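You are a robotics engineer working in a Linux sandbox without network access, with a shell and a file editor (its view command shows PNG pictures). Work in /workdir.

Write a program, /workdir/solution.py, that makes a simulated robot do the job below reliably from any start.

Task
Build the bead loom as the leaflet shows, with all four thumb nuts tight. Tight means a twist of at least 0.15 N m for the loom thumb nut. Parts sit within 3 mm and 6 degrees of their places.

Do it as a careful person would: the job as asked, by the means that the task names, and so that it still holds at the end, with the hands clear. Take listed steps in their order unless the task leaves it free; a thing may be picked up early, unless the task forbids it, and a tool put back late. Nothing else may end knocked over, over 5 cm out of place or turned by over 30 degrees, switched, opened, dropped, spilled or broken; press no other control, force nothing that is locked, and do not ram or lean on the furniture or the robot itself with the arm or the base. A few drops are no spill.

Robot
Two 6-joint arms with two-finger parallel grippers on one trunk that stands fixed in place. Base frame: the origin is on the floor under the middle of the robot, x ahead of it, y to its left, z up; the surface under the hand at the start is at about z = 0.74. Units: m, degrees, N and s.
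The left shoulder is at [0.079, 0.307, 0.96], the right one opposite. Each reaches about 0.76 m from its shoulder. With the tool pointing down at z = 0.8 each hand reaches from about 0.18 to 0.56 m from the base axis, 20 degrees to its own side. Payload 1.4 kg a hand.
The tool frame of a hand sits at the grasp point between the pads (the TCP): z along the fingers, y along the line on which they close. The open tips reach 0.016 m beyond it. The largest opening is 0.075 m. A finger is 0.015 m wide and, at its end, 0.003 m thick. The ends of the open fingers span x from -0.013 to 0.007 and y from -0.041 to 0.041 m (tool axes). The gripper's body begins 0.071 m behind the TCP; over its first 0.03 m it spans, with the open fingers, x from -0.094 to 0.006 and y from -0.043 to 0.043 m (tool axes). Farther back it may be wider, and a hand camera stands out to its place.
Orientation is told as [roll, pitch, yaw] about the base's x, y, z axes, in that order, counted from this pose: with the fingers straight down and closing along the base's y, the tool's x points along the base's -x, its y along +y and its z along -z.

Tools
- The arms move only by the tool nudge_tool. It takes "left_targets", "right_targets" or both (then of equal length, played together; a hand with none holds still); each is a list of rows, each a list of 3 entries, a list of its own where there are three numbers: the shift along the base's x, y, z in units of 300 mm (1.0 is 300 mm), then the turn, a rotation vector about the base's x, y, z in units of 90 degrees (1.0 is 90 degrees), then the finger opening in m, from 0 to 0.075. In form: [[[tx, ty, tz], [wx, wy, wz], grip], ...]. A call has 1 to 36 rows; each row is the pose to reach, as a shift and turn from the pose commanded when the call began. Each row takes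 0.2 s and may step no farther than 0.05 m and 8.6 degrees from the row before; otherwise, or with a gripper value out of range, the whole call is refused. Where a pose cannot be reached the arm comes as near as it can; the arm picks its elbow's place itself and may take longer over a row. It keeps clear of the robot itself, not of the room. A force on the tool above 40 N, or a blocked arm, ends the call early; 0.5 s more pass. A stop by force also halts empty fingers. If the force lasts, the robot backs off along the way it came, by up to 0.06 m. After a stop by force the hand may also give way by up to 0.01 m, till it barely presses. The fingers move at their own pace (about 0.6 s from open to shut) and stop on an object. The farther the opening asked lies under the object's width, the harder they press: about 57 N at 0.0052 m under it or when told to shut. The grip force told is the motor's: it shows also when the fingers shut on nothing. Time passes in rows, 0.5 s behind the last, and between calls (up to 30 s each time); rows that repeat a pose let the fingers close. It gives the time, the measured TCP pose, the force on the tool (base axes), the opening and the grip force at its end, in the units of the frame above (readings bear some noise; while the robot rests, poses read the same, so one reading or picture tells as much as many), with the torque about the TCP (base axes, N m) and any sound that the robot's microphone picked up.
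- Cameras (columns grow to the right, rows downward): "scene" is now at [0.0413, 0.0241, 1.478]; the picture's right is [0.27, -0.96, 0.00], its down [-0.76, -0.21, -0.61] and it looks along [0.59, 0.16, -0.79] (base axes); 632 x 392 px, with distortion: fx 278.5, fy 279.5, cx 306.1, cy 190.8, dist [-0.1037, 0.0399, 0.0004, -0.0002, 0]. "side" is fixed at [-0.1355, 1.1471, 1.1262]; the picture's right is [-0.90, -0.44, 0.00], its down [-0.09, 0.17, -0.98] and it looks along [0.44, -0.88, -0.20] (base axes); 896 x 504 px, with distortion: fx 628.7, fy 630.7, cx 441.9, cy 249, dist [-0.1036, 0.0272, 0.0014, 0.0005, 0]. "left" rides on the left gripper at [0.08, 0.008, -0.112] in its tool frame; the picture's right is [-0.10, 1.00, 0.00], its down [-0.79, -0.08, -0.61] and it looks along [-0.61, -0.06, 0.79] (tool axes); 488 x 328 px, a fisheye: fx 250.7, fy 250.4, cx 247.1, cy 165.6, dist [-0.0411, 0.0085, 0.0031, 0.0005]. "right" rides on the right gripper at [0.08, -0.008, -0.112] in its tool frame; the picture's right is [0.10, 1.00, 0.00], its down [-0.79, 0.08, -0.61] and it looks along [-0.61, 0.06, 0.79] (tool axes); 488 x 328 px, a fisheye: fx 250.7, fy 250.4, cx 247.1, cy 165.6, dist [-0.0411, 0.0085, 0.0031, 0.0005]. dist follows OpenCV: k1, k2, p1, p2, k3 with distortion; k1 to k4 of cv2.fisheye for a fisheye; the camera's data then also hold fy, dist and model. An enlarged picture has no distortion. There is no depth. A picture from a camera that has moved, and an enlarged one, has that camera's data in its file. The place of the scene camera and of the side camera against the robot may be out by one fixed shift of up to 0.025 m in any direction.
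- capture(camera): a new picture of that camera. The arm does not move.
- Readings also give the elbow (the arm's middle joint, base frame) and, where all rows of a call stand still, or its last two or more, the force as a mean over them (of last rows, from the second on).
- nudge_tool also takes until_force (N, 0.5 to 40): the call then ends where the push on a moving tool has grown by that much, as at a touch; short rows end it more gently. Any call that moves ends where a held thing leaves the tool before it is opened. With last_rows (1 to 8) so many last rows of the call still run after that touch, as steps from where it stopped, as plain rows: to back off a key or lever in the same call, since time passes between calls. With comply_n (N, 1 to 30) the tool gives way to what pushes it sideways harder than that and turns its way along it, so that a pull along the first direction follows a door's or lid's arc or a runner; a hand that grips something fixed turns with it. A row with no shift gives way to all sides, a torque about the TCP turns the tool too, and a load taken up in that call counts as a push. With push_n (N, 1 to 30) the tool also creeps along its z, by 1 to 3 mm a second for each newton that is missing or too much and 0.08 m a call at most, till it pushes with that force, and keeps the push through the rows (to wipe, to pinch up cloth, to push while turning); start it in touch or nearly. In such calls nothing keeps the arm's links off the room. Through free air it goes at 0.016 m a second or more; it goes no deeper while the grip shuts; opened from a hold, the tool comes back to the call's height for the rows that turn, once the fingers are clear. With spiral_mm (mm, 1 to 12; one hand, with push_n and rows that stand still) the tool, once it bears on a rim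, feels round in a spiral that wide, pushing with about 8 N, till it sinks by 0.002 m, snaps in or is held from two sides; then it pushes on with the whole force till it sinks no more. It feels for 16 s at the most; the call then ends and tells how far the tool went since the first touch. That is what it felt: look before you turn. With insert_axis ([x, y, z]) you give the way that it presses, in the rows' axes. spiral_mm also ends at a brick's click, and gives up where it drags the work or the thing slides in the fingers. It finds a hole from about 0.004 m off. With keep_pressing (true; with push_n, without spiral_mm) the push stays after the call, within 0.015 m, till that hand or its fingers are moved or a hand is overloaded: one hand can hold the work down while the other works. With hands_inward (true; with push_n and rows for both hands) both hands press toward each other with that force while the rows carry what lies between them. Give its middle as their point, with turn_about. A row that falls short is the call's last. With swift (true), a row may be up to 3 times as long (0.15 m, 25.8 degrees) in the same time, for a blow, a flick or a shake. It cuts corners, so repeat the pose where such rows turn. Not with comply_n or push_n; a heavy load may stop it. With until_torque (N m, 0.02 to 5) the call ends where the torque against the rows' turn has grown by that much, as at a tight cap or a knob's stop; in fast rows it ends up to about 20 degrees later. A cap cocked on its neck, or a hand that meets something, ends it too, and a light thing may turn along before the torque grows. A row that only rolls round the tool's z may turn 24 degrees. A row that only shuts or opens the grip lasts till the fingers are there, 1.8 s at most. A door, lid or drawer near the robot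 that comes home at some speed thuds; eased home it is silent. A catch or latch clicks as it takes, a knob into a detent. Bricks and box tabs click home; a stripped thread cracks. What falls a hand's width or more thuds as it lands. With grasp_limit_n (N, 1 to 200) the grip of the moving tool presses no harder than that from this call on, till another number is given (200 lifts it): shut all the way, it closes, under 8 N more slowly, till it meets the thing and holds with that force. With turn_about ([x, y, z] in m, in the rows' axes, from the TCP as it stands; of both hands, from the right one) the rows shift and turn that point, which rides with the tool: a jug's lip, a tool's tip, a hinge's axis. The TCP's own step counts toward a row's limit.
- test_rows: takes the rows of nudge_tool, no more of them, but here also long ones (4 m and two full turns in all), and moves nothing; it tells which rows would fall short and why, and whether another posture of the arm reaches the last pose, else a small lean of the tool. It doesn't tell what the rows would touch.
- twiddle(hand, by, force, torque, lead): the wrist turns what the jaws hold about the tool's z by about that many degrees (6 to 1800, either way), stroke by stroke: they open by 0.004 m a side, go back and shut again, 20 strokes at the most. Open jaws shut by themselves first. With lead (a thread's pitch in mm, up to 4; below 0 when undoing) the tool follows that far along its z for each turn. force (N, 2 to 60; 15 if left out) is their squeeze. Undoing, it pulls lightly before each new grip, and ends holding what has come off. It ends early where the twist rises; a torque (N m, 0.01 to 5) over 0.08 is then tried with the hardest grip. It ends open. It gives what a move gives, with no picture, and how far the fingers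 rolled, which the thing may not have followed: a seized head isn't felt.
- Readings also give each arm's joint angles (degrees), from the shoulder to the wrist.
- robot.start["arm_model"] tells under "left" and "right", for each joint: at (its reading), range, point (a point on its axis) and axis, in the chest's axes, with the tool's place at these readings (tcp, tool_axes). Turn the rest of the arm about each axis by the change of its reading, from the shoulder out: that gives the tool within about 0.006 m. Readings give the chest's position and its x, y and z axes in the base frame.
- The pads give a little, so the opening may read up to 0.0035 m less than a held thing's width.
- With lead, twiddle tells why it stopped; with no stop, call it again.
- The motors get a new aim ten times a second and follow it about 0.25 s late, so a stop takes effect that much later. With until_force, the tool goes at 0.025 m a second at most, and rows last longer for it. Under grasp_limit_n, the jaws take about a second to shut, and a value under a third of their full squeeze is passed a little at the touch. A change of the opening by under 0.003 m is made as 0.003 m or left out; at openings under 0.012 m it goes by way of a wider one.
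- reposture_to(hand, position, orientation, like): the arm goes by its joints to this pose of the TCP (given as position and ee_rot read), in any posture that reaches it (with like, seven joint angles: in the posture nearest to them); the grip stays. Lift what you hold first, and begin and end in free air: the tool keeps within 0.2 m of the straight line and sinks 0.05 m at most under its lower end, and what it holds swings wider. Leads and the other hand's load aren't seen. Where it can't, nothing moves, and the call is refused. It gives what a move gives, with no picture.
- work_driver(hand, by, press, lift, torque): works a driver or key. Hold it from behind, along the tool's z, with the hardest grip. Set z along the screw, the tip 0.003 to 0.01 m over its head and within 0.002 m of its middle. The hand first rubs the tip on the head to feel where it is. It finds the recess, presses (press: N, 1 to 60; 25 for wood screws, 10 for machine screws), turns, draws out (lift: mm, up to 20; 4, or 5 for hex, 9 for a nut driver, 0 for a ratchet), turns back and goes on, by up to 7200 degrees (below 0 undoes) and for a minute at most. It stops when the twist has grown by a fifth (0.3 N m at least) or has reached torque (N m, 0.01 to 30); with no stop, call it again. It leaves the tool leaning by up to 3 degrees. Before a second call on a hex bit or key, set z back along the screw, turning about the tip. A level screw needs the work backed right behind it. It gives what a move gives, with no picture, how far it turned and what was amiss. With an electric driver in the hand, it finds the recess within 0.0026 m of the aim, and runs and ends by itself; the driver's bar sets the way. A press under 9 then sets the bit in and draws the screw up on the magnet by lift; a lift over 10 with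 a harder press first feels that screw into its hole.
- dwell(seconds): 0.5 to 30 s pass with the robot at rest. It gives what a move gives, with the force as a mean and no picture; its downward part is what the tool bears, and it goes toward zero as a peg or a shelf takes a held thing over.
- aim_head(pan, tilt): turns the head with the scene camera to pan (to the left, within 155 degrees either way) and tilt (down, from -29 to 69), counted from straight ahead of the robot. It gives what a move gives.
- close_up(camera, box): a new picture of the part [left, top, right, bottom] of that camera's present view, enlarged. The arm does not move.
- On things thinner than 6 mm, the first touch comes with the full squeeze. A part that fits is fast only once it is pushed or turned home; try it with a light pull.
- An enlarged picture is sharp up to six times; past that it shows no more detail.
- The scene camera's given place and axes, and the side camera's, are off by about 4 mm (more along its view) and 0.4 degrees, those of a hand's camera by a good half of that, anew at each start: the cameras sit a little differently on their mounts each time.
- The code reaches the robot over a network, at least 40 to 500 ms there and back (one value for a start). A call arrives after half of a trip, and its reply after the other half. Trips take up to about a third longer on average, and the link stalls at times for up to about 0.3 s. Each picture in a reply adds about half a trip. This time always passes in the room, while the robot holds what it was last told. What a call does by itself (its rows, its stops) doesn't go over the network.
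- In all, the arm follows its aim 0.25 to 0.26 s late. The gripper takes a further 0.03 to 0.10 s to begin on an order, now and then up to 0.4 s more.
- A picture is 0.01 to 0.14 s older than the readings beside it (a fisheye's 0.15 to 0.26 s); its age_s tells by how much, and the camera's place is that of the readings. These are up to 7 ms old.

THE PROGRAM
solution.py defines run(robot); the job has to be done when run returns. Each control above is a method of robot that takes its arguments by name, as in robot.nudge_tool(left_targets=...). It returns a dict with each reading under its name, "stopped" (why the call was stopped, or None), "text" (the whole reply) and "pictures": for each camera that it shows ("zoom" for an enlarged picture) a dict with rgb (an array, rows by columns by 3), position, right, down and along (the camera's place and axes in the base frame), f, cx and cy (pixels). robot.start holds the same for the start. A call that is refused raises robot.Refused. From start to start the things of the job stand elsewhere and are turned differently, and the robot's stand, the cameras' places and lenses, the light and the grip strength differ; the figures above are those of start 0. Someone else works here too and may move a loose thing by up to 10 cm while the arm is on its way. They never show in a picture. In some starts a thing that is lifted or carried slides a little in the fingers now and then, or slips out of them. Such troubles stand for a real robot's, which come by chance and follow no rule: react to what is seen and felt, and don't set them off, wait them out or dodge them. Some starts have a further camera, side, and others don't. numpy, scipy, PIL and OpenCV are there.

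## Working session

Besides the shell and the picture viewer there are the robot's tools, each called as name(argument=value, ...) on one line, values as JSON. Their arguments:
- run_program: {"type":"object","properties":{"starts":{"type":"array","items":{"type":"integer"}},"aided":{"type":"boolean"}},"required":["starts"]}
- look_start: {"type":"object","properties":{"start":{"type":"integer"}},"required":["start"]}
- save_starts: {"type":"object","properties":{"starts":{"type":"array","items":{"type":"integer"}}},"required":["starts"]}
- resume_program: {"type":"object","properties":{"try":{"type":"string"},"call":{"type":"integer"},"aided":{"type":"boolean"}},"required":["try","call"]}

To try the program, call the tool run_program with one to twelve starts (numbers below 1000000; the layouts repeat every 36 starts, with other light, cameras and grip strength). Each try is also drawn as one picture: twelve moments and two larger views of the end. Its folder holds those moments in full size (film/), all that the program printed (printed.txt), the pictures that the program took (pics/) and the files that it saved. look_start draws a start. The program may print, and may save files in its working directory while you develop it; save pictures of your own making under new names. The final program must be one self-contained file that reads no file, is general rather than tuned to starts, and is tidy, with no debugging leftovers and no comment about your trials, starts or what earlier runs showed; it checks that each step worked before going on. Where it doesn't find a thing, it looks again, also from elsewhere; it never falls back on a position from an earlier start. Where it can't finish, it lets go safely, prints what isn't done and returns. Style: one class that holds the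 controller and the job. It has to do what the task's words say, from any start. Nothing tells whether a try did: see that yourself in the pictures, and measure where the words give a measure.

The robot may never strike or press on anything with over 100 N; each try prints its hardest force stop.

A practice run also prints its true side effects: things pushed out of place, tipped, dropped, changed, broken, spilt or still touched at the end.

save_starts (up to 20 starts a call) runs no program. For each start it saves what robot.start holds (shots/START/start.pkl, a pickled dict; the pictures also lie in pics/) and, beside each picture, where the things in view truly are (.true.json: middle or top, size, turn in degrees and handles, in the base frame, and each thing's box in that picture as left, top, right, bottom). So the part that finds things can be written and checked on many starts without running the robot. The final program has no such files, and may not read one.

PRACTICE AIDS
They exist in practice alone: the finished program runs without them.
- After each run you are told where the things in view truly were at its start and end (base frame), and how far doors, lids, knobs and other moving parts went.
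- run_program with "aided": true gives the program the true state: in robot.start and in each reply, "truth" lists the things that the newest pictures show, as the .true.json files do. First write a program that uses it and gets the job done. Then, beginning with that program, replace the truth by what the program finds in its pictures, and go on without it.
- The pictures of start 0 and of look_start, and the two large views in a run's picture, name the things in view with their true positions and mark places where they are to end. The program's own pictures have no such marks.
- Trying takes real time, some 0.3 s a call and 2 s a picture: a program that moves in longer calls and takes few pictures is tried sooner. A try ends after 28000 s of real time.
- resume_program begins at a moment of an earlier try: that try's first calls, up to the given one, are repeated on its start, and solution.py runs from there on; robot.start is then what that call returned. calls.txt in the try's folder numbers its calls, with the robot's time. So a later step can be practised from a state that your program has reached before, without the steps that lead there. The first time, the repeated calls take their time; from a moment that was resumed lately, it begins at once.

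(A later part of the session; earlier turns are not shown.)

resume_program(try="013_start0", call=101, aided=true)

```text
start 0: the program ran to its end; ended at 322 s after 69 calls; force stops 0; side effects: loom nut is still touched; picture: runs/016_start0/film.png
truly, at the start (base frame, m): loom base middle [0.513, -0.018, 0.788], turned -90.0 degrees; side rail middle [0.463, 0.194, 0.772], turned 0.0 degrees; warp roller middle [0.528, 0.252, 0.764], turned -90.0 degrees; spring comb middle [0.301, 0.24, 0.76], turned -178.0 degrees; side rail middle [0.476, -0.229, 0.772], turned -175.0 degrees; warp roller middle [0.627, -0.315, 0.761], turned -50.0 degrees; spring comb middle [0.377, -0.288, 0.77], turned -90.0 degrees; bearing block middle [0.541, 0.413, 0.746], turned 92.0 degrees; bearing block middle [0.587, 0.343, 0.756], turned -162.0 degrees; bearing block middle [0.47, -0.364, 0.756], turned -90.0 degrees; bearing block middle [0.526, -0.364, 0.756], turned -90.0 degrees; thread spool middle [0.365, -0.146, 0.766], turned -11.0 degrees; seed bead dish middle [0.288, 0.098, 0.75], turned -58.0 degrees; loom thumb nut middle [0.345, 0.352, 0.757], turned -59.0 degrees; loom thumb nut middle [0.358, 0.262, 0.757], turned 79.0 degrees; loom thumb nut middle [0.353, -0.358, 0.757], turned 0.0 degrees
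truly, at the end (base frame, m): loom base middle [0.443, 0.027, 0.788], turned -89.0 degrees; side rail middle [0.431, 0.027, 0.788], turned -89.0 degrees; warp roller middle [0.528, 0.252, 0.764], turned -90.0 degrees; spring comb middle [0.301, 0.24, 0.76], turned -178.0 degrees; side rail middle [0.476, -0.229, 0.772], turned -175.0 degrees; warp roller middle [0.627, -0.315, 0.761], turned -50.0 degrees; spring comb middle [0.377, -0.288, 0.77], turned -90.0 degrees; bearing block middle [0.429, 0.139, 0.808], turned 91.0 degrees; bearing block middle [0.587, 0.343, 0.756], turned -162.0 degrees; bearing block middle [0.47, -0.364, 0.756], turned -90.0 degrees; bearing block middle [0.526, -0.364, 0.756], turned -90.0 degrees; thread spool middle [0.349, -0.143, 0.766], turned 7.0 degrees; seed bead dish middle [0.288, 0.098, 0.75], turned -58.0 degrees; loom thumb nut middle [0.345, 0.352, 0.757], turned -59.0 degrees; loom thumb nut middle [0.429, 0.121, 0.821], turned 73.0 degrees; loom thumb nut middle [0.353, -0.358, 0.757], turned 0.0 degrees
tool [-1.85 -3.22  2.27] lag [-0.08  0.66 -0.52  0.41  0.24  0.77] F [1.2, 0.3, -0.1] [-0.02, -0.02, -0.03] 0.0323 0.1 ['t: 267.3'] [0.429, 0.12, 0.823] -98.0 [0.443, 0.027, 0.788] -89.0
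stroke 7 tool [2.61 4.29 1.58] lag [ 0.23 -0.04  0.51 -0.51 -1.02 -0.36] F [-2.0, 2.5, -0.7] [0.06, 0.03, 0.04] 0.0202 12.9 ['t: 272.0'] [0.429, 0.12, 0.823] 82.0 [0.443, 0.027, 0.788] -89.0
   ready tool [-0.97 -3.04  2.63] lag [-0.18  0.86 -0.76  0.76  0.3   0.47] F [1.2, -0.3, 0.1] [0.01, -0.03, -0.1] 0.0323 0.1 ['t: 276.5'] [0.429, 0.12, 0.823] 82.0 [0.443, 0.027, 0.788] -89.0
stroke 8 tool [2.69 4.59 0.57] lag [ 0.1  -0.04  0.26 -0.19 -0.92 -0.31] F [-2.6, 0.6, -1.8] [0.08, 0.1, 0.06] 0.0202 13.0 ['t: 282.3'] [0.429, 0.12, 0.822] -97.0 [0.443, 0.027, 0.788] -89.0
   ready tool [-1.25 -3.55  1.8 ] lag [-0.05  0.27  0.   -0.01  0.16  0.46] F [-3.2, 2.2, 0.3] [-0.05, 0.02, -0.03] 0.0323 0.1 ['t: 286.7'] [0.429, 0.12, 0.822] -97.0 [0.443, 0.027, 0.788] -89.0
stroke 9 tool [2.4  4.29 0.88] lag [ 0.24 -0.09  0.43 -0.46 -1.02 -0.16] F [-2.1, 1.5, -0.9] [0.04, 0.04, 0.04] 0.0202 13.2 ['t: 291.5'] [0.429, 0.121, 0.822] 84.0 [0.443, 0.027, 0.788] -89.0
   ready tool [-1.17 -4.34  2.04] lag [-0.02  0.56 -0.4   0.51  0.32  0.45] F [0.6, 0.3, -0.2] [0.0, -0.07, 0.0] 0.0323 0.0 ['t: 296.2'] [0.429, 0.121, 0.822] 84.0 [0.443, 0.027, 0.788] -89.0
stroke 10 tool [2.8  4.9  0.49] lag [ 0.1   0.07  0.06  0.05 -1.02 -0.46] F [-4.4, 2.1, -0.5] [0.05, -0.09, 0.06] 0.0202 13.1 ['t: 303.2'] [0.429, 0.121, 0.821] -92.0 [0.443, 0.027, 0.788] -89.0
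   ready tool [-1.66 -3.82  2.54] lag [-0.05  0.76 -0.62  0.59  0.32  0.69] F [0.5, -0.4, -0.5] [-0.05, 0.01, -0.03] 0.0323 0.2 ['t: 307.7'] [0.429, 0.121, 0.821] -92.0 [0.443, 0.027, 0.788] -89.0
stroke 11 tool [2.07 3.29 1.42] lag [ 0.22  0.18  0.09 -0.11 -0.62 -0.15] F [-4.3, 2.0, 0.0] [0.01, -0.14, 0.05] 0.0198 10.9 ['t: 312.6'] [0.429, 0.121, 0.821] 99.0 [0.443, 0.027, 0.788] -89.0
   ready tool [-1.65 -4.25  1.89] lag [ 0.08  0.52 -0.39  0.35  0.13  0.21] F [-2.8, 2.5, 0.0] [-0.01, 0.01, -0.02] 0.0317 0.0 ['t: 317.4'] [0.429, 0.121, 0.821] 99.0 [0.443, 0.027, 0.788] -89.0
STOP 169 nudge_tool stopped in row 3 (left hand): the torque grew by the amount asked; the commanded pose is now the measured one
stroke 12 tool [-1.95 -2.6   1.76] lag [0. 0. 0. 0. 0. 0.] F [-2.2, 1.6, 0.0] [0.02, 0.02, -0.14] 0.0198 14.8 ['t: 321.1', 'stopped in row 3 (left hand): the torque'] [0.429, 0.121, 0.821] 73.0 [0.443, 0.027, 0.788] -89.0
37.0009702285996
calls 170
```

```bash
cd /workdir; cat runs/016_start0/printed.txt | cut -c1-260
```

```text
   ready tool [-1.69 -0.61 -1.72] lag [ 0.21 -0.43  0.33 -0.33  0.29  0.29] F [0.7, 0.2, 1.3] [0.03, -0.02, -0.03] 0.032 0.1 ['t: 194.8'] [0.43, 0.12, 0.826] 78.0 [0.444, 0.026, 0.788] -89.0
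stroke 0 tool [3.28 1.56 0.06] lag [-0.26 -0.94  1.18 -0.67 -0.62 -0.3 ] F [-0.1, 1.7, 0.1] [-0.07, -0.1, 0.05] 0.0202 14.4 ['t: 200.6'] [0.43, 0.12, 0.825] -101.0 [0.444, 0.026, 0.788] -89.0
   ready tool [-0.78 -2.27  0.78] lag [ 0.33 -0.09  0.01  0.11  0.2   0.42] F [3.0, -0.8, 0.3] [0.02, 0.02, -0.02] 0.0323 0.1 ['t: 205.2'] [0.43, 0.12, 0.825] -101.0 [0.444, 0.026, 0.788] -89.0
stroke 1 tool [3.17 2.   1.4 ] lag [-0.43 -0.75  1.24 -0.86 -0.31 -0.53] F [0.5, 1.0, 0.0] [-0.02, -0.12, 0.04] 0.0202 14.3 ['t: 210.1'] [0.43, 0.12, 0.825] 79.0 [0.444, 0.027, 0.788] -89.0
   ready tool [-0.7  -1.87 -0.01] lag [ 0.28 -0.26  0.1   0.01  0.19  0.19] F [-1.3, 0.2, 0.8] [-0.02, -0.02, -0.03] 0.0323 0.0 ['t: 214.7'] [0.43, 0.12, 0.825] 79.0 [0.444, 0.027, 0.788] -89.0
stroke 2 tool [2.99 1.87 1.99] lag [-0.19 -0.69  1.2  -0.85 -0.82 -0.77] F [1.9, -0.2, 1.3] [-0.04, -0.01, 0.03] 0.0205 12.5 ['t: 220.9'] [0.43, 0.12, 0.825] -100.0 [0.444, 0.027, 0.788] -89.0
   ready tool [-0.89 -2.05  1.31] lag [ 0.35 -0.25  0.44 -0.45  0.09  0.42] F [3.2, -1.7, -0.2] [-0.02, 0.01, 0.02] 0.0323 0.1 ['t: 225.4'] [0.43, 0.12, 0.825] -100.0 [0.444, 0.027, 0.788] -89.0
stroke 3 tool [2.48 1.49 1.34] lag [-0.23 -0.61  0.96 -0.65 -0.52 -0.53] F [-2.1, 0.7, 0.4] [-0.07, -0.03, 0.04] 0.0202 14.1 ['t: 230.3'] [0.43, 0.12, 0.824] 80.0 [0.443, 0.027, 0.788] -89.0
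   ready tool [-0.48 -4.26  4.08] lag [-0.14  0.97 -0.57  0.68  0.47  0.49] F [-1.1, 0.8, 0.9] [-0.05, 0.04, 0.01] 0.0323 0.0 ['t: 236.4'] [0.429, 0.12, 0.824] 80.0 [0.443, 0.027, 0.788] -89.0
stroke 4 tool [2.9  4.88 2.16] lag [ 0.05  0.23  0.2  -0.24 -0.92 -0.23] F [-0.4, 1.5, -0.1] [0.02, -0.03, 0.02] 0.0202 13.8 ['t: 242.3'] [0.429, 0.12, 0.824] -100.0 [0.443, 0.027, 0.788] -89.0
   ready tool [-0.28 -3.36  2.42] lag [-0.24  0.54 -0.27  0.44  0.42  0.58] F [-3.1, 1.6, -0.1] [0.03, 0.01, -0.07] 0.0323 0.0 ['t: 247.2'] [0.429, 0.12, 0.824] -100.0 [0.443, 0.027, 0.788] -89.0
stroke 5 tool [2.51 3.38 0.78] lag [ 0.35 -0.18  0.55 -0.44 -1.02 -0.28] F [-3.7, 0.3, -0.8] [-0.01, 0.0, 0.05] 0.0205 9.9 ['t: 252.0'] [0.429, 0.12, 0.823] 81.0 [0.443, 0.027, 0.788] -89.0
   ready tool [-1.95 -2.53  1.68] lag [-0.17  0.49 -0.39  0.18  0.26  0.48] F [-3.3, 1.4, 0.1] [-0.02, -0.03, 0.01] 0.0323 0.2 ['t: 256.6'] [0.429, 0.12, 0.823] 81.0 [0.443, 0.027, 0.788] -89.0
stroke 6 tool [3.1  5.09 1.38] lag [ 0.06  0.17  0.12 -0.06 -1.02 -0.35] F [-4.0, 1.2, 0.0] [0.06, -0.08, 0.08] 0.0202 13.8 ['t: 262.8'] [0.429, 0.12, 0.823] -98.0 [0.443, 0.027, 0.788] -89.0
   ready tool [-1.85 -3.22  2.27] lag [-0.08  0.66 -0.52  0.41  0.24  0.77] F [1.2, 0.3, -0.1] [-0.02, -0.02, -0.03] 0.0323 0.1 ['t: 267.3'] [0.429, 0.12, 0.823] -98.0 [0.443, 0.027, 0.788] -89.0
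stroke 7 tool [2.61 4.29 1.58] lag [ 0.23 -0.04  0.51 -0.51 -1.02 -0.36] F [-2.0, 2.5, -0.7] [0.06, 0.03, 0.04] 0.0202 12.9 ['t: 272.0'] [0.429, 0.12, 0.823] 82.0 [0.443, 0.027, 0.788] -89.0
   ready tool [-0.97 -3.04  2.63] lag [-0.18  0.86 -0.76  0.76  0.3   0.47] F [1.2, -0.3, 0.1] [0.01, -0.03, -0.1] 0.0323 0.1 ['t: 276.5'] [0.429, 0.12, 0.823] 82.0 [0.443, 0.027, 0.788] -89.0
stroke 8 tool [2.69 4.59 0.57] lag [ 0.1  -0.04  0.26 -0.19 -0.92 -0.31] F [-2.6, 0.6, -1.8] [0.08, 0.1, 0.06] 0.0202 13.0 ['t: 282.3'] [0.429, 0.12, 0.822] -97.0 [0.443, 0.027, 0.788] -89.0
   ready tool [-1.25 -3.55  1.8 ] lag [-0.05  0.27  0.   -0.01  0.16  0.46] F [-3.2, 2.2, 0.3] [-0.05, 0.02, -0.03] 0.0323 0.1 ['t: 286.7'] [0.429, 0.12, 0.822] -97.0 [0.443, 0.027, 0.788] -89.0
stroke 9 tool [2.4  4.29 0.88] lag [ 0.24 -0.09  0.43 -0.46 -1.02 -0.16] F [-2.1, 1.5, -0.9] [0.04, 0.04, 0.04] 0.0202 13.2 ['t: 291.5'] [0.429, 0.121, 0.822] 84.0 [0.443, 0.027, 0.788] -89.0
   ready tool [-1.17 -4.34  2.04] lag [-0.02  0.56 -0.4   0.51  0.32  0.45] F [0.6, 0.3, -0.2] [0.0, -0.07, 0.0] 0.0323 0.0 ['t: 296.2'] [0.429, 0.121, 0.822] 84.0 [0.443, 0.027, 0.788] -89.0
stroke 10 tool [2.8  4.9  0.49] lag [ 0.1   0.07  0.06  0.05 -1.02 -0.46] F [-4.4, 2.1, -0.5] [0.05, -0.09, 0.06] 0.0202 13.1 ['t: 303.2'] [0.429, 0.121, 0.821] -92.0 [0.443, 0.027, 0.788] -89.0
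   ready tool [-1.66 -3.82  2.54] lag [-0.05  0.76 -0.62  0.59  0.32  0.69] F [0.5, -0.4, -0.5] [-0.05, 0.01, -0.03] 0.0323 0.2 ['t: 307.7'] [0.429, 0.121, 0.821] -92.0 [0.443, 0.027, 0.788] -89.0
stroke 11 tool [2.07 3.29 1.42] lag [ 0.22  0.18  0.09 -0.11 -0.62 -0.15] F [-4.3, 2.0, 0.0] [0.01, -0.14, 0.05] 0.0198 10.9 ['t: 312.6'] [0.429, 0.121, 0.821] 99.0 [0.443, 0.027, 0.788] -89.0
   ready tool [-1.65 -4.25  1.89] lag [ 0.08  0.52 -0.39  0.35  0.13  0.21] F [-2.8, 2.5, 0.0] [-0.01, 0.01, -0.02] 0.0317 0.0 ['t: 317.4'] [0.429, 0.121, 0.821] 99.0 [0.443, 0.027, 0.788] -89.0
STOP 169 nudge_tool stopped in row 3 (left hand): the torque grew by the amount asked; the commanded pose is now the measured one
stroke 12 tool [-1.95 -2.6   1.76] lag [0. 0. 0. 0. 0. 0.] F [-2.2, 1.6, 0.0] [0.02, 0.02, -0.14] 0.0198 14.8 ['t: 321.1', 'stopped in row 3 (left hand): the torque'] [0.429, 0.121, 0.821] 73.0 [0.443, 0.027, 0.788] -89.0
37.0009702285996
calls 170
```

```bash
cd /workdir; ls; ls dev tmp runs; wc -l dev/*.py; cat dev/kin.py
```

```text
dev
pics
runs
shots
solution.py
start0
tmp
dev:
__pycache__
ex.py
kin.py
models.py
pk.py
rb.py
vis.py

runs:
002_start0
003_start0
004_start0
005_start0
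006_start0
006_start1
006_start13
006_start16
006_start7
006_start9
007_start15
007_start17
007_start18
007_start19
007_start2
007_start3
007_start4
007_start5
007_start6
007_start8
008_start0
009_start0
009_start9
010_start0
011_start0
012_start0
013_start0
014_start0
015_start0
016_start0

tmp:
a.png
b.png
d1.py
d2.py
f1.py
f2.py
fing.pkl
k1.py
k2.py
k3.py
kin.pkl
m0.png
m1.png
mont.py
  180 dev/ex.py
   50 dev/kin.py
   56 dev/models.py
   15 dev/pk.py
   63 dev/rb.py
  162 dev/vis.py
  526 total
import numpy as np
from scipy.spatial.transform import Rotation as Rot
DOWN=np.diag([-1.,1.,-1.])
def pose(R=None,p=None):
    T=np.eye(4)
    if R is not None: T[:3,:3]=R
    if p is not None: T[:3,3]=p
    return T
def rv(v): return Rot.from_rotvec(v).as_matrix()
def rx(d): return rv([np.radians(d),0,0])
def ry(d): return rv([0,np.radians(d),0])
def rz(d): return rv([0,0,np.radians(d)])
def tool(r,h): return pose(Rot.from_euler('xyz',r[h+'_ee_rot'],degrees=True).as_matrix()@DOWN,r[h+'_position'])
def fk_poe(m,q):
    T=np.eye(4)
    for i in range(7):
        a=np.array(m['axis'][i]);p=np.array(m['point'][i])
        R=rv(a*np.radians(q[i]-m['at'][i]))
        T=T@pose(R,p-R@p)
    T=T@pose(np.array(m['tool_axes']).T,m['tcp']);T[2,3]+=.96
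    return T

SIDE={'left':1,'right':-1}
LIM=np.array([[-148,148],[-88,118],[2,175],[-88,88],[-88,88],[-118,118]],float)
def fk(h,q):
    yaw,a,b,c,al,ro=q
    Y=rz(yaw)
    p=np.array([.02,0,0])+ry(a)@[0,0,.264]+ry(a+b-90)@[.245,0,.06]
    W=ry(a+b+c-180)
    p=p+W@[0,0,-.0741]
    R=W@rx(al)@rz(ro)@DOWN
    p=p+R@[.044,0,.1662]
    return pose(Y@R,Y@p+[.06,.3*SIDE[h],.96])
def ik(h,T):
    R=T[:3,:3]
    w=T[:3,3]-R@[.044,0,.1662]-[.06,.3*SIDE[h],.96]
    yaw=np.degrees(np.arctan2(w[1],w[0]))
    be,al,ro=Rot.from_matrix(rz(-yaw)@R@DOWN).as_euler('YXZ',degrees=True)
    x=np.hypot(w[0],w[1])-.02+.0741*np.sin(np.radians(be));z=w[2]+.0741*np.cos(np.radians(be))
    L1,L2=.264,np.hypot(.245,.06);d=np.hypot(x,z)
    c=(d*d-L1*L1-L2*L2)/(2*L1*L2)
    if abs(c)>1: return None
    e=np.arccos(c)
    a=np.degrees(np.arctan2(x,z)-np.arctan2(L2*np.sin(e),L1+L2*np.cos(e)))
    b=np.degrees(e+np.arctan2(.06,.245))
    return np.array([yaw,a,b,be+180-a-b,al,ro])
def joints(r,h):
    j=r[h+'_joint angles'];s=SIDE[h]
    return np.array([-s*j[0],j[1],j[3],j[4],s*(j[5]-90),s*j[6]])
def ok(q,m=0): return q is not None and (q>=LIM[:,0]+m).all() and (q<=LIM[:,1]-m).all()
```

```bash
cd /workdir; cat dev/vis.py dev/models.py
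```

```text
from types import SimpleNamespace as Record
import cv2
import numpy as np
from scipy.spatial import ConvexHull
from scipy.spatial.transform import Rotation
from kin import pose,rv,rx,ry,rz
from scipy.ndimage import gaussian_filter1d
MM=1e-3
TRUST=.5
inv=np.linalg.inv
def unit(v): return v/(np.linalg.norm(v,axis=-1,keepdims=True)+1e-12)
def apply(T,P): return np.asarray(P)@T[:3,:3].T+T[:3,3]
def turn_of(R): return Rotation.from_matrix(R[:3,:3]).as_rotvec()

# A shape: edge samples (point, tangent, two face normals, smooth flag) and convex solids.
def shape(edges=(),solids=()):
    return Record(edges=np.vstack([np.zeros((0,14)),*edges]),solids=list(solids))
def join(*shapes):
    return shape([s.edges for s in shapes],[v for s in shapes for v in s.solids])
def placed(s,T):
    e=s.edges;R=T[:3,:3].T
    return shape([np.c_[apply(T,e[:,:3]),e[:,3:6]@R,e[:,6:9]@R,e[:,9:12]@R,e[:,12:]]],
                 [Record(points=apply(T,v.points),planes=v.planes@inv(T)) for v in s.solids])
def solid(points):
    points=np.array(points,float)*MM
    planes=np.unique(ConvexHull(points).equations.round(7),axis=0)
    return Record(points=points,planes=planes)
def box(xs,ys,zs): return solid([(x,y,z) for x in xs for y in ys for z in zs])
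def line(a,b,n1,n2,step,smooth=0,bevel=0):
    a,b=np.array(a,float),np.array(b,float)
    n=max(1,int(np.linalg.norm(b-a)/step+.37))
    P=a+np.outer((np.arange(n)+.5)/n,b-a)
    return np.c_[P*MM,np.tile(np.r_[(b-a)/n*MM,n1,n2,smooth,bevel*MM],(n,1))]
def slab(outline,half,step,bevel):
    pts=np.array(outline,float);edges=[]
    d=unit(np.roll(pts,-1,0)-pts);normals=np.c_[d[:,1],np.zeros(len(d)),-d[:,0]]
    for i,(x,z) in enumerate(pts):
        x2,z2=pts[(i+1)%len(pts)]
        edges+=[line((x,s*half,z),(x2,s*half,z2),normals[i],(0,s,0),step,0,bevel) for s in (-1,1)]
        edges.append(line((x,-half,z),(x,half,z),normals[i],normals[i-1],step,0,bevel*(d[i]@normals[i-1,::2]<0)))
    return shape(edges)
def lathe(profile,step,at=(0,0,0),rims=None,walls=True):
    pts=np.array(profile,float);d=unit(np.diff(pts,axis=0));nr=np.c_[d[:,1],-d[:,0]];edges=[];solids=[]
    def out(a,n): return np.stack([n[0]*np.cos(a),n[0]*np.sin(a),n[1]+0*a],-1)
    for i in (range(1,len(pts)-1) if rims is None else rims):
        n=max(12,int(2*np.pi*pts[i,0]/step+.37));a=np.arange(n)*2*np.pi/n
        edges.append(np.c_[(out(a,pts[i])+at)*MM,out(a+np.pi/2,(2*np.pi*pts[i,0]/n*MM,0)),out(a,nr[i-1]),out(a,nr[i]),np.zeros((n,2))])
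    for i in range(len(pts)-1):
        if walls and nr[i,0]>.5:
            if pts[i+1,1]-pts[i,1]>2:
                h=np.pi/36
                edges+=[line(out(a,pts[i])+at,out(a,pts[i+1])+at,out(a-h,nr[i]),out(a+h,nr[i]),step,1) for a in np.arange(36)*2*h]
            a=np.arange(12)*np.pi/6
            solids.append(solid(np.vstack([out(a,pts[i]),out(a,pts[i+1])])+at))
    return shape(edges,solids)
def hole(x,y,z,r,chamfer,step):
    return lathe([(r+9,0),(r+chamfer,0),(r,-chamfer),(r,-9)],step,(x,y,z),walls=False)

def make_view(d,T=None):
    if T is None:
        u,_,vt=np.linalg.svd(np.array([d['right'],d['down'],d['along']]).T);T=pose(u@vt,d['position'])
    log=np.log(d['rgb'].astype(np.float32)+20)
    mix=np.array([[.3,.5,.2],[1.2,-1.2,0],[.5,.5,-1]],np.float32)
    return Record(rgb=d['rgb'],tone=cv2.GaussianBlur(log@mix.T,(0,0),.8),f=d['f'],c=np.array([d['cx'],d['cy']]),T=T)
def project(view,P):
    c=(P-view.T[:3,3])@view.T[:3,:3]
    return c[...,:2]/np.maximum(c[...,2:],1e-3)*view.f+view.c
def hidden(P,eye,solids,margin):
    out=np.zeros(len(P),bool);ray=eye-P;L=np.linalg.norm(ray,axis=1)+1e-12
    for s in solids:
        a=P@s.planes[:,:3].T+s.planes[:,3]-margin;b=ray@s.planes[:,:3].T
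        t=-a/np.where(np.abs(b)<1e-12,1e-12,b)
        near=np.where(b<0,t,-np.inf).max(1);far=np.where(b>=0,t,np.inf).min(1)
        out|=np.maximum(near,0)<np.minimum(far,1)
    return out
def seen(view,s,T,others=(),most=500):
    e=s.edges;eye=apply(inv(T),view.T[:3,3]);ray=unit(eye-e[:,:3])
    f1=(ray*e[:,6:9]).sum(1);f2=(ray*e[:,9:12]).sum(1)
    idx=np.flatnonzero(np.where(e[:,12]>0,f1*f2<0,np.maximum(f1,f2)>.05))
    P=apply(T,e[idx,:3]);u=project(view,P);H,W=view.rgb.shape[:2]
    length=np.linalg.norm(project(view,P+e[idx,3:6]@T[:3,:3].T)-u,axis=1)
    length*=(u>3).all(1)&(u[:,0]<W-4)&(u[:,1]<H-4)
    idx=idx[np.diff(np.floor(np.cumsum(length)/max(3,length.sum()/most)),prepend=0)>0]
    idx=idx[~hidden(e[idx,:3],eye,s.solids,-.9*MM)]
    return idx[~hidden(apply(T,e[idx,:3]),view.T[:3,3],others,.5*MM)]
def image_edges(view,e,T):
    ray=unit(apply(inv(T),view.T[:3,3])-e[:,:3]);both=e[:,6:9]+e[:,9:12];rim=unit(np.cross(e[:,3:6],ray))
    outline=np.minimum((ray*e[:,6:9]).sum(1),(ray*e[:,9:12]).sum(1))<0
    bulge=np.where(outline[:,None],rim*np.sign((rim*both).sum(1,keepdims=True)),unit(both))
    P=apply(T,e[:,:3]+e[:,13:]*(bulge-both));u=project(view,P)
    t=unit(project(view,P+e[:,3:6]@T[:3,:3].T*.1)-u)
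    return P,u,t,np.c_[-t[:,1],t[:,0]]
def profiles(view,u,t,n,reach):
    k=np.arange(-reach-1,reach+2)
    g=(u[:,None,None]+k[None,:,None,None]*n[:,None,None]+np.arange(-2,3,2)[None,None,:,None]*t[:,None,None]).astype(np.float32)
    v=cv2.remap(view.tone,g.reshape(len(u),-1,2),None,cv2.INTER_LINEAR,borderMode=cv2.BORDER_REPLICATE).reshape(len(u),len(k),3,3)
    across=np.linalg.norm((v[:,2:]-v[:,:-2]).mean(2),axis=-1)/2
    along=np.linalg.norm(v[:,1:-1,2]-v[:,1:-1,0],axis=-1)/4
    return np.maximum(across-along,0)
def match(view,u,t,n,sigma):
    reach=int(2.5*sigma+2);g=profiles(view,u,t,n,reach);k=np.arange(1-reach,reach)
    a,b,c=g[:,:-2],g[:,1:-1],g[:,2:]
    s=np.where((b>=a)&(b>c),b/(b+.05),0)
    best=(s*np.exp(-.5*(k/sigma)**2)).argmax(1);i=np.arange(len(u))
    a,b,c=a[i,best],b[i,best],c[i,best]
    return k[best]+np.clip(.5*(a-c)/np.minimum(a-2*b+c,-1e-9),-.5,.5),s[i,best]
def jacobian(view,P,n,centre):
    c=(P-view.T[:3,3])@view.T[:3,:3]
    g=np.c_[n,-(n*c[:,:2]).sum(1)/c[:,2]]*view.f/c[:,2:]@view.T[:3,:3].T
    return np.c_[g,np.cross(P-centre,g)]
def moved(T,d): return pose(rv(d[3:])@T[:3,:3],T[:3,3]+d[:3])
def fit(views,s,T0,spread,others=(),start=4.,T=None):
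    T=T0 if T is None else T;prior=np.diag(1/np.array(spread,float)**2) if np.ndim(spread)==1 else spread
    rng=np.random.default_rng(0)
    for scatter in [start]*int(start>2)+[min(start,2.),0,0]:
        reach=int(3*scatter+5);J,S=[np.zeros((0,6))],[np.zeros((0,2*reach+1))]
        for v in views:
            i=seen(v,s,T,others)
            if len(i):
                P,u,t,n=image_edges(v,s.edges[i],T);g=profiles(v,u,t,n,reach)
                J.append(jacobian(v,P,n,T[:3,3]));S.append(g/(g+.07))
        J,S=np.vstack(J),np.vstack(S);N=len(J)
        if N<8: return Record(T=T,score=0.,count=N,H=prior,gain=0.)
        JJ=(J[:,:,None]*J[:,None]).reshape(N,36);e0=np.r_[T0[:3,3]-T[:3,3],turn_of(T0@inv(T))]
        cloud=inv(J.T@J/N/(scatter**2/3+1e-6)+prior)
        d=rng.standard_normal((80 if scatter else 1,6))@np.linalg.cholesky(cloud).T;d[0]=0
        row=np.arange(N)*(2*reach+1)
        for sigma in ((2,1.3,.8) if scatter>2 else (1.2,.7) if scatter else (.6,)):
            A=gaussian_filter1d(S,sigma,axis=1,mode='nearest');G=np.gradient(A,axis=1);width=sigma**2+1.5
            A,G=A.ravel(),G.ravel()
            for _ in range(6):
                k=np.clip(d@J.T+reach,0,2*reach-1e-6);i=k.astype(int);k-=i;i+=row
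                a=A[i];g=G[i]*(1-k)+G[i+1]*k
                H=TRUST/width*(a@JJ).reshape(-1,6,6)+prior
                d=d+1.5*np.linalg.solve(H,(TRUST*g@J+(e0-d)@prior)[...,None])[...,0]
        k=np.clip(d@J.T+reach,0,2*reach-1e-6);i=k.astype(int);k-=i;i+=row
        a=(A[i]*(1-k)+A[i+1]*k).sum(1);gain=TRUST*a-.5*(((d-e0)@prior)*(d-e0)).sum(1);b=gain.argmax()
        T=moved(T,d[b])
    return Record(T=T,score=a[b]/(N+5),count=N,H=H[b],gain=gain[b]/TRUST-S.mean()*N)
def edge_maps(view,scale):
    im=cv2.GaussianBlur(cv2.resize(view.tone,None,fx=1/scale,fy=1/scale,interpolation=cv2.INTER_AREA),(0,0),.5)
    gx,gy=cv2.Sobel(im,-1,1,0)/8,cv2.Sobel(im,-1,0,1)/8;maps=[]
    for a in np.arange(12)*np.pi/12:
        c,s=np.float32(np.cos(a)),np.float32(np.sin(a))
        g=np.maximum(np.linalg.norm(gx*c+gy*s,axis=-1)-2*np.linalg.norm(gy*c-gx*s,axis=-1),0)
        g=g*g/(g*g+.03**2)
        maps.append(g-.7*cv2.blur(g,(9,9)))
    return np.array(maps)
def slide(view,s,poses,reach,others=(),scale=3):
    """Best sideways shift in the picture for each pose."""
    r=int(reach/scale)+1;maps=np.pad(edge_maps(view,scale),((0,0),(r+1,r+1),(r+1,r+1)));out=[]
    win=np.lib.stride_tricks.sliding_window_view(maps,(2*r+1,2*r+1),(1,2))
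    for T in poses:
        i=seen(view,s,T,others,200)
        if not len(i): out.append((0,T));continue
        P,u,t,n=image_edges(view,s.edges[i],T)
        b=np.rint(np.arctan2(n[:,1],n[:,0])*12/np.pi).astype(int)%12;u=np.rint((u+.5)/scale+.5).astype(int)
        total=cv2.GaussianBlur(win[b,u[:,1],u[:,0]].sum(0),(0,0),.7)/(len(i)+10)
        y,x=np.unravel_index(total.argmax(),total.shape)
        depth=(P.mean(0)-view.T[:3,3])@view.T[:3,2]
        out.append((total.max(),pose(T[:3,:3],T[:3,3]+view.T[:3,:2]@[x-r,y-r]*scale*depth/view.f)))
    return sorted(out,key=lambda o:-o[0])
from vis import *
PAR=dict(base=dict(b0=4.3,L=150,W=92,t=16,sx=94,y1=72,y2=-12,px=-40,py=-60,ph=53,pr=3,rx=36,ry=-60,ro=26.4,ri=23.4,rh=22.6,top=77.5,c=1.,sr=2.4,bv=.4),
 rail=dict(L=140,w=9,h=36,a=117.6,b=106.4,ah=18,c=58.6,d=45.4,ch=20,bv=.4,hx=94,hr=2.9,hc=.6,px=130,pr=2.4,ph=45,pc=1),
 block=dict(L=27,w=9,h=12,x1=18,x2=-18,r1=2.9,r2=2.9,c=.6,bv=.4),
 nut=dict(h=14,rt=9.3,ro=10.3,c=.8,hr=2.5,hc=.6,cr=6.3,ch=5),
 roller=dict(R=13,L=31.5,c=1,r=5,k0=53.5,k1=65.5,kr=14.6,kc=2),
 comb=dict(L=54,w=6,h=34,t=32,th=8,sl=30,sr=3.7,bv=.4),
 dish=dict(R=22,h=20,ri=19,f=3),spool=dict(R=15,h=32,t=2.5,r=11.5,hr=3.5,hc=.9))
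def base(b0,L,W,t,sx,y1,y2,px,py,ph,pr,rx,ry,ro,ri,rh,top,c,sr,bv):
    studs=[lathe([(0,t),(sr,t),(sr,top-14),(sr,top-c),(sr-c,top),(0,top)],1.5,(x,y,0),rims=(4,)) for x in (-sx,sx) for y in (y1,y2)]
    return join(slab([(-L,b0),(L,b0),(L,t),(-L,t)],W,3,bv),shape(solids=[box((-L,L),(-W,W),(4,t))]),*studs,
        lathe([(0,t),(pr,t),(pr,ph-c),(pr-c,ph),(0,ph)],1.5,(px,py,0),rims=(3,)),
        lathe([(ro+5,t),(ro,t),(ro,rh),(ri,rh),(ri,t),(0,t)],2,(rx,ry,0),rims=(2,3),walls=False))
def rail(L,w,h,a,b,ah,c,d,ch,hx,hr,hc,px,pr,ph,pc,bv):
    half=[(L,0),(L,h),(a,h),(a,ah),(b,ah),(b,h),(c,h),(c,ch),(d,ch),(d,h)]
    blocks=[((-L,L),(0,ah)),((-d,d),(0,h)),((-b,b),(0,ch))]+[((s*p,s*q),(0,h)) for s in (-1,1) for p,q in ((L,a),(b,c))]
    return join(slab(half+[(-x,z) for x,z in half[::-1]],w,3,bv),shape(solids=[box(x,(-w,w),z) for x,z in blocks]),
        *[hole(s*hx,0,h,hr,hc,1) for s in (-1,1)],*[lathe([(0,h),(pr,h),(pr,ph-pc),(pr-pc,ph),(0,ph)],1.5,(s*px,0,0),rims=(3,)) for s in (-1,1)])
def block(L,w,h,x1,x2,r1,r2,c,bv):
    return join(slab([(-L,0),(L,0),(L,h),(-L,h)],w,1.5,bv),shape(solids=[box((-L,L),(-w,w),(0,h))]),hole(x1,0,h,r1,c,1),hole(x2,0,h,r2,c,1))
def nut(h,rt,ro,c,hr,hc,cr,ch):
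    return join(lathe([(0,0),(cr,0),(cr,ch),(ro,ch),(ro,h-c),(rt,h),(0,h)],1),hole(0,0,h,hr,hc,.7))
def roller(R,L,c,r,k0,k1,kr,kc):
    half=[(R,L-c),(R-c,L),(r,L),(r,k0),(kr-kc,k0),(kr,k0+kc),(kr,k1-kc),(kr-kc,k1),(0,k1)]
    return placed(lathe([(x,-z) for x,z in half[::-1]]+half,2),pose(ry(90)))
def comb(L,w,h,t,th,sl,sr,bv):
    return join(slab([(-t,0),(t,0),(t,th),(L,th),(L,h),(-L,h),(-L,th),(-t,th)],w,2,bv),shape(solids=[box((-L,L),(-w,w),(th,h)),box((-t,t),(-w,w),(0,h))]),
        placed(lathe([(0,-sl),(sr,-sl),(sr,sl),(0,sl)],3),pose(ry(90),(0,0,(h+sr-.3)*MM))))
def dish(R,h,ri,f):
    return lathe([(0,0),(R,0),(R,h),(ri,h),(ri,f),(0,f)],2)
def spool(R,h,t,r,hr,hc):
    return join(lathe([(0,0),(R,0),(R,t),(r,t),(r,h-t),(R,h-t),(R,h),(0,h)],1.5),hole(0,0,h,hr,hc,1))
def build(n,p=None): return globals()[n](**(p or PAR[n]))
def draw(view,items,others=(),k=1):
    im=cv2.resize(view.rgb,None,fx=k,fy=k,interpolation=cv2.INTER_CUBIC)
    for s,T in items:
        i=seen(view,s,T,others)
        for u in image_edges(view,s.edges[i],T)[1]: cv2.circle(im,tuple(np.rint(((u+.5)*k-.5)*8).astype(int)),5,(0,255,0),-1,cv2.LINE_AA,3)
    return im
def dims(name,obs,free,iters=8,start=4):
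    """obs: list of [view,T]; refines PAR[name][free] and poses"""
    p=PAR[name]
    for sigma in np.geomspace(start,1,iters):
        s=build(name,p);ds=[]
        for k in free:
            e=build(name,{**p,k:p[k]+1e-3}).edges
            ds.append(e if len(e)==len(s.edges) else s.edges)
        H=np.eye(len(free))/2.**2;g=np.zeros(len(free))
        for o in obs:
            v=o[0];o[1]=T=fit([v],s,o[1],[.01]*3+[.05]*3,start=sigma).T
            i=seen(v,s,T);P,u,t,n=image_edges(v,s.edges[i],T);r,w=match(v,u,t,n,sigma);J=jacobian(v,P,n,T[:3,3])
            K=np.stack([(J[:,:3]*(image_edges(v,d[i],T)[0]-P)).sum(1)/1e-3 for d in ds],1);W=w/(1+(r/sigma)**2)**2
            A=J.T@(J*W[:,None])+np.diag([1e4]*3+[400]*3);Bm=J.T@(K*W[:,None])
            H+=K.T@(K*W[:,None])-Bm.T@np.linalg.solve(A,Bm);g+=K.T@(W*r)-Bm.T@np.linalg.solve(A,J.T@(W*r))
        for k,d in zip(free,np.linalg.solve(H,g)): p[k]=float(p[k]+d)
    print(name,' '.join(f'{k}={p[k]:.2f}({sd:.2f})' for k,sd in zip(free,np.sqrt(np.diag(inv(H))))))
```

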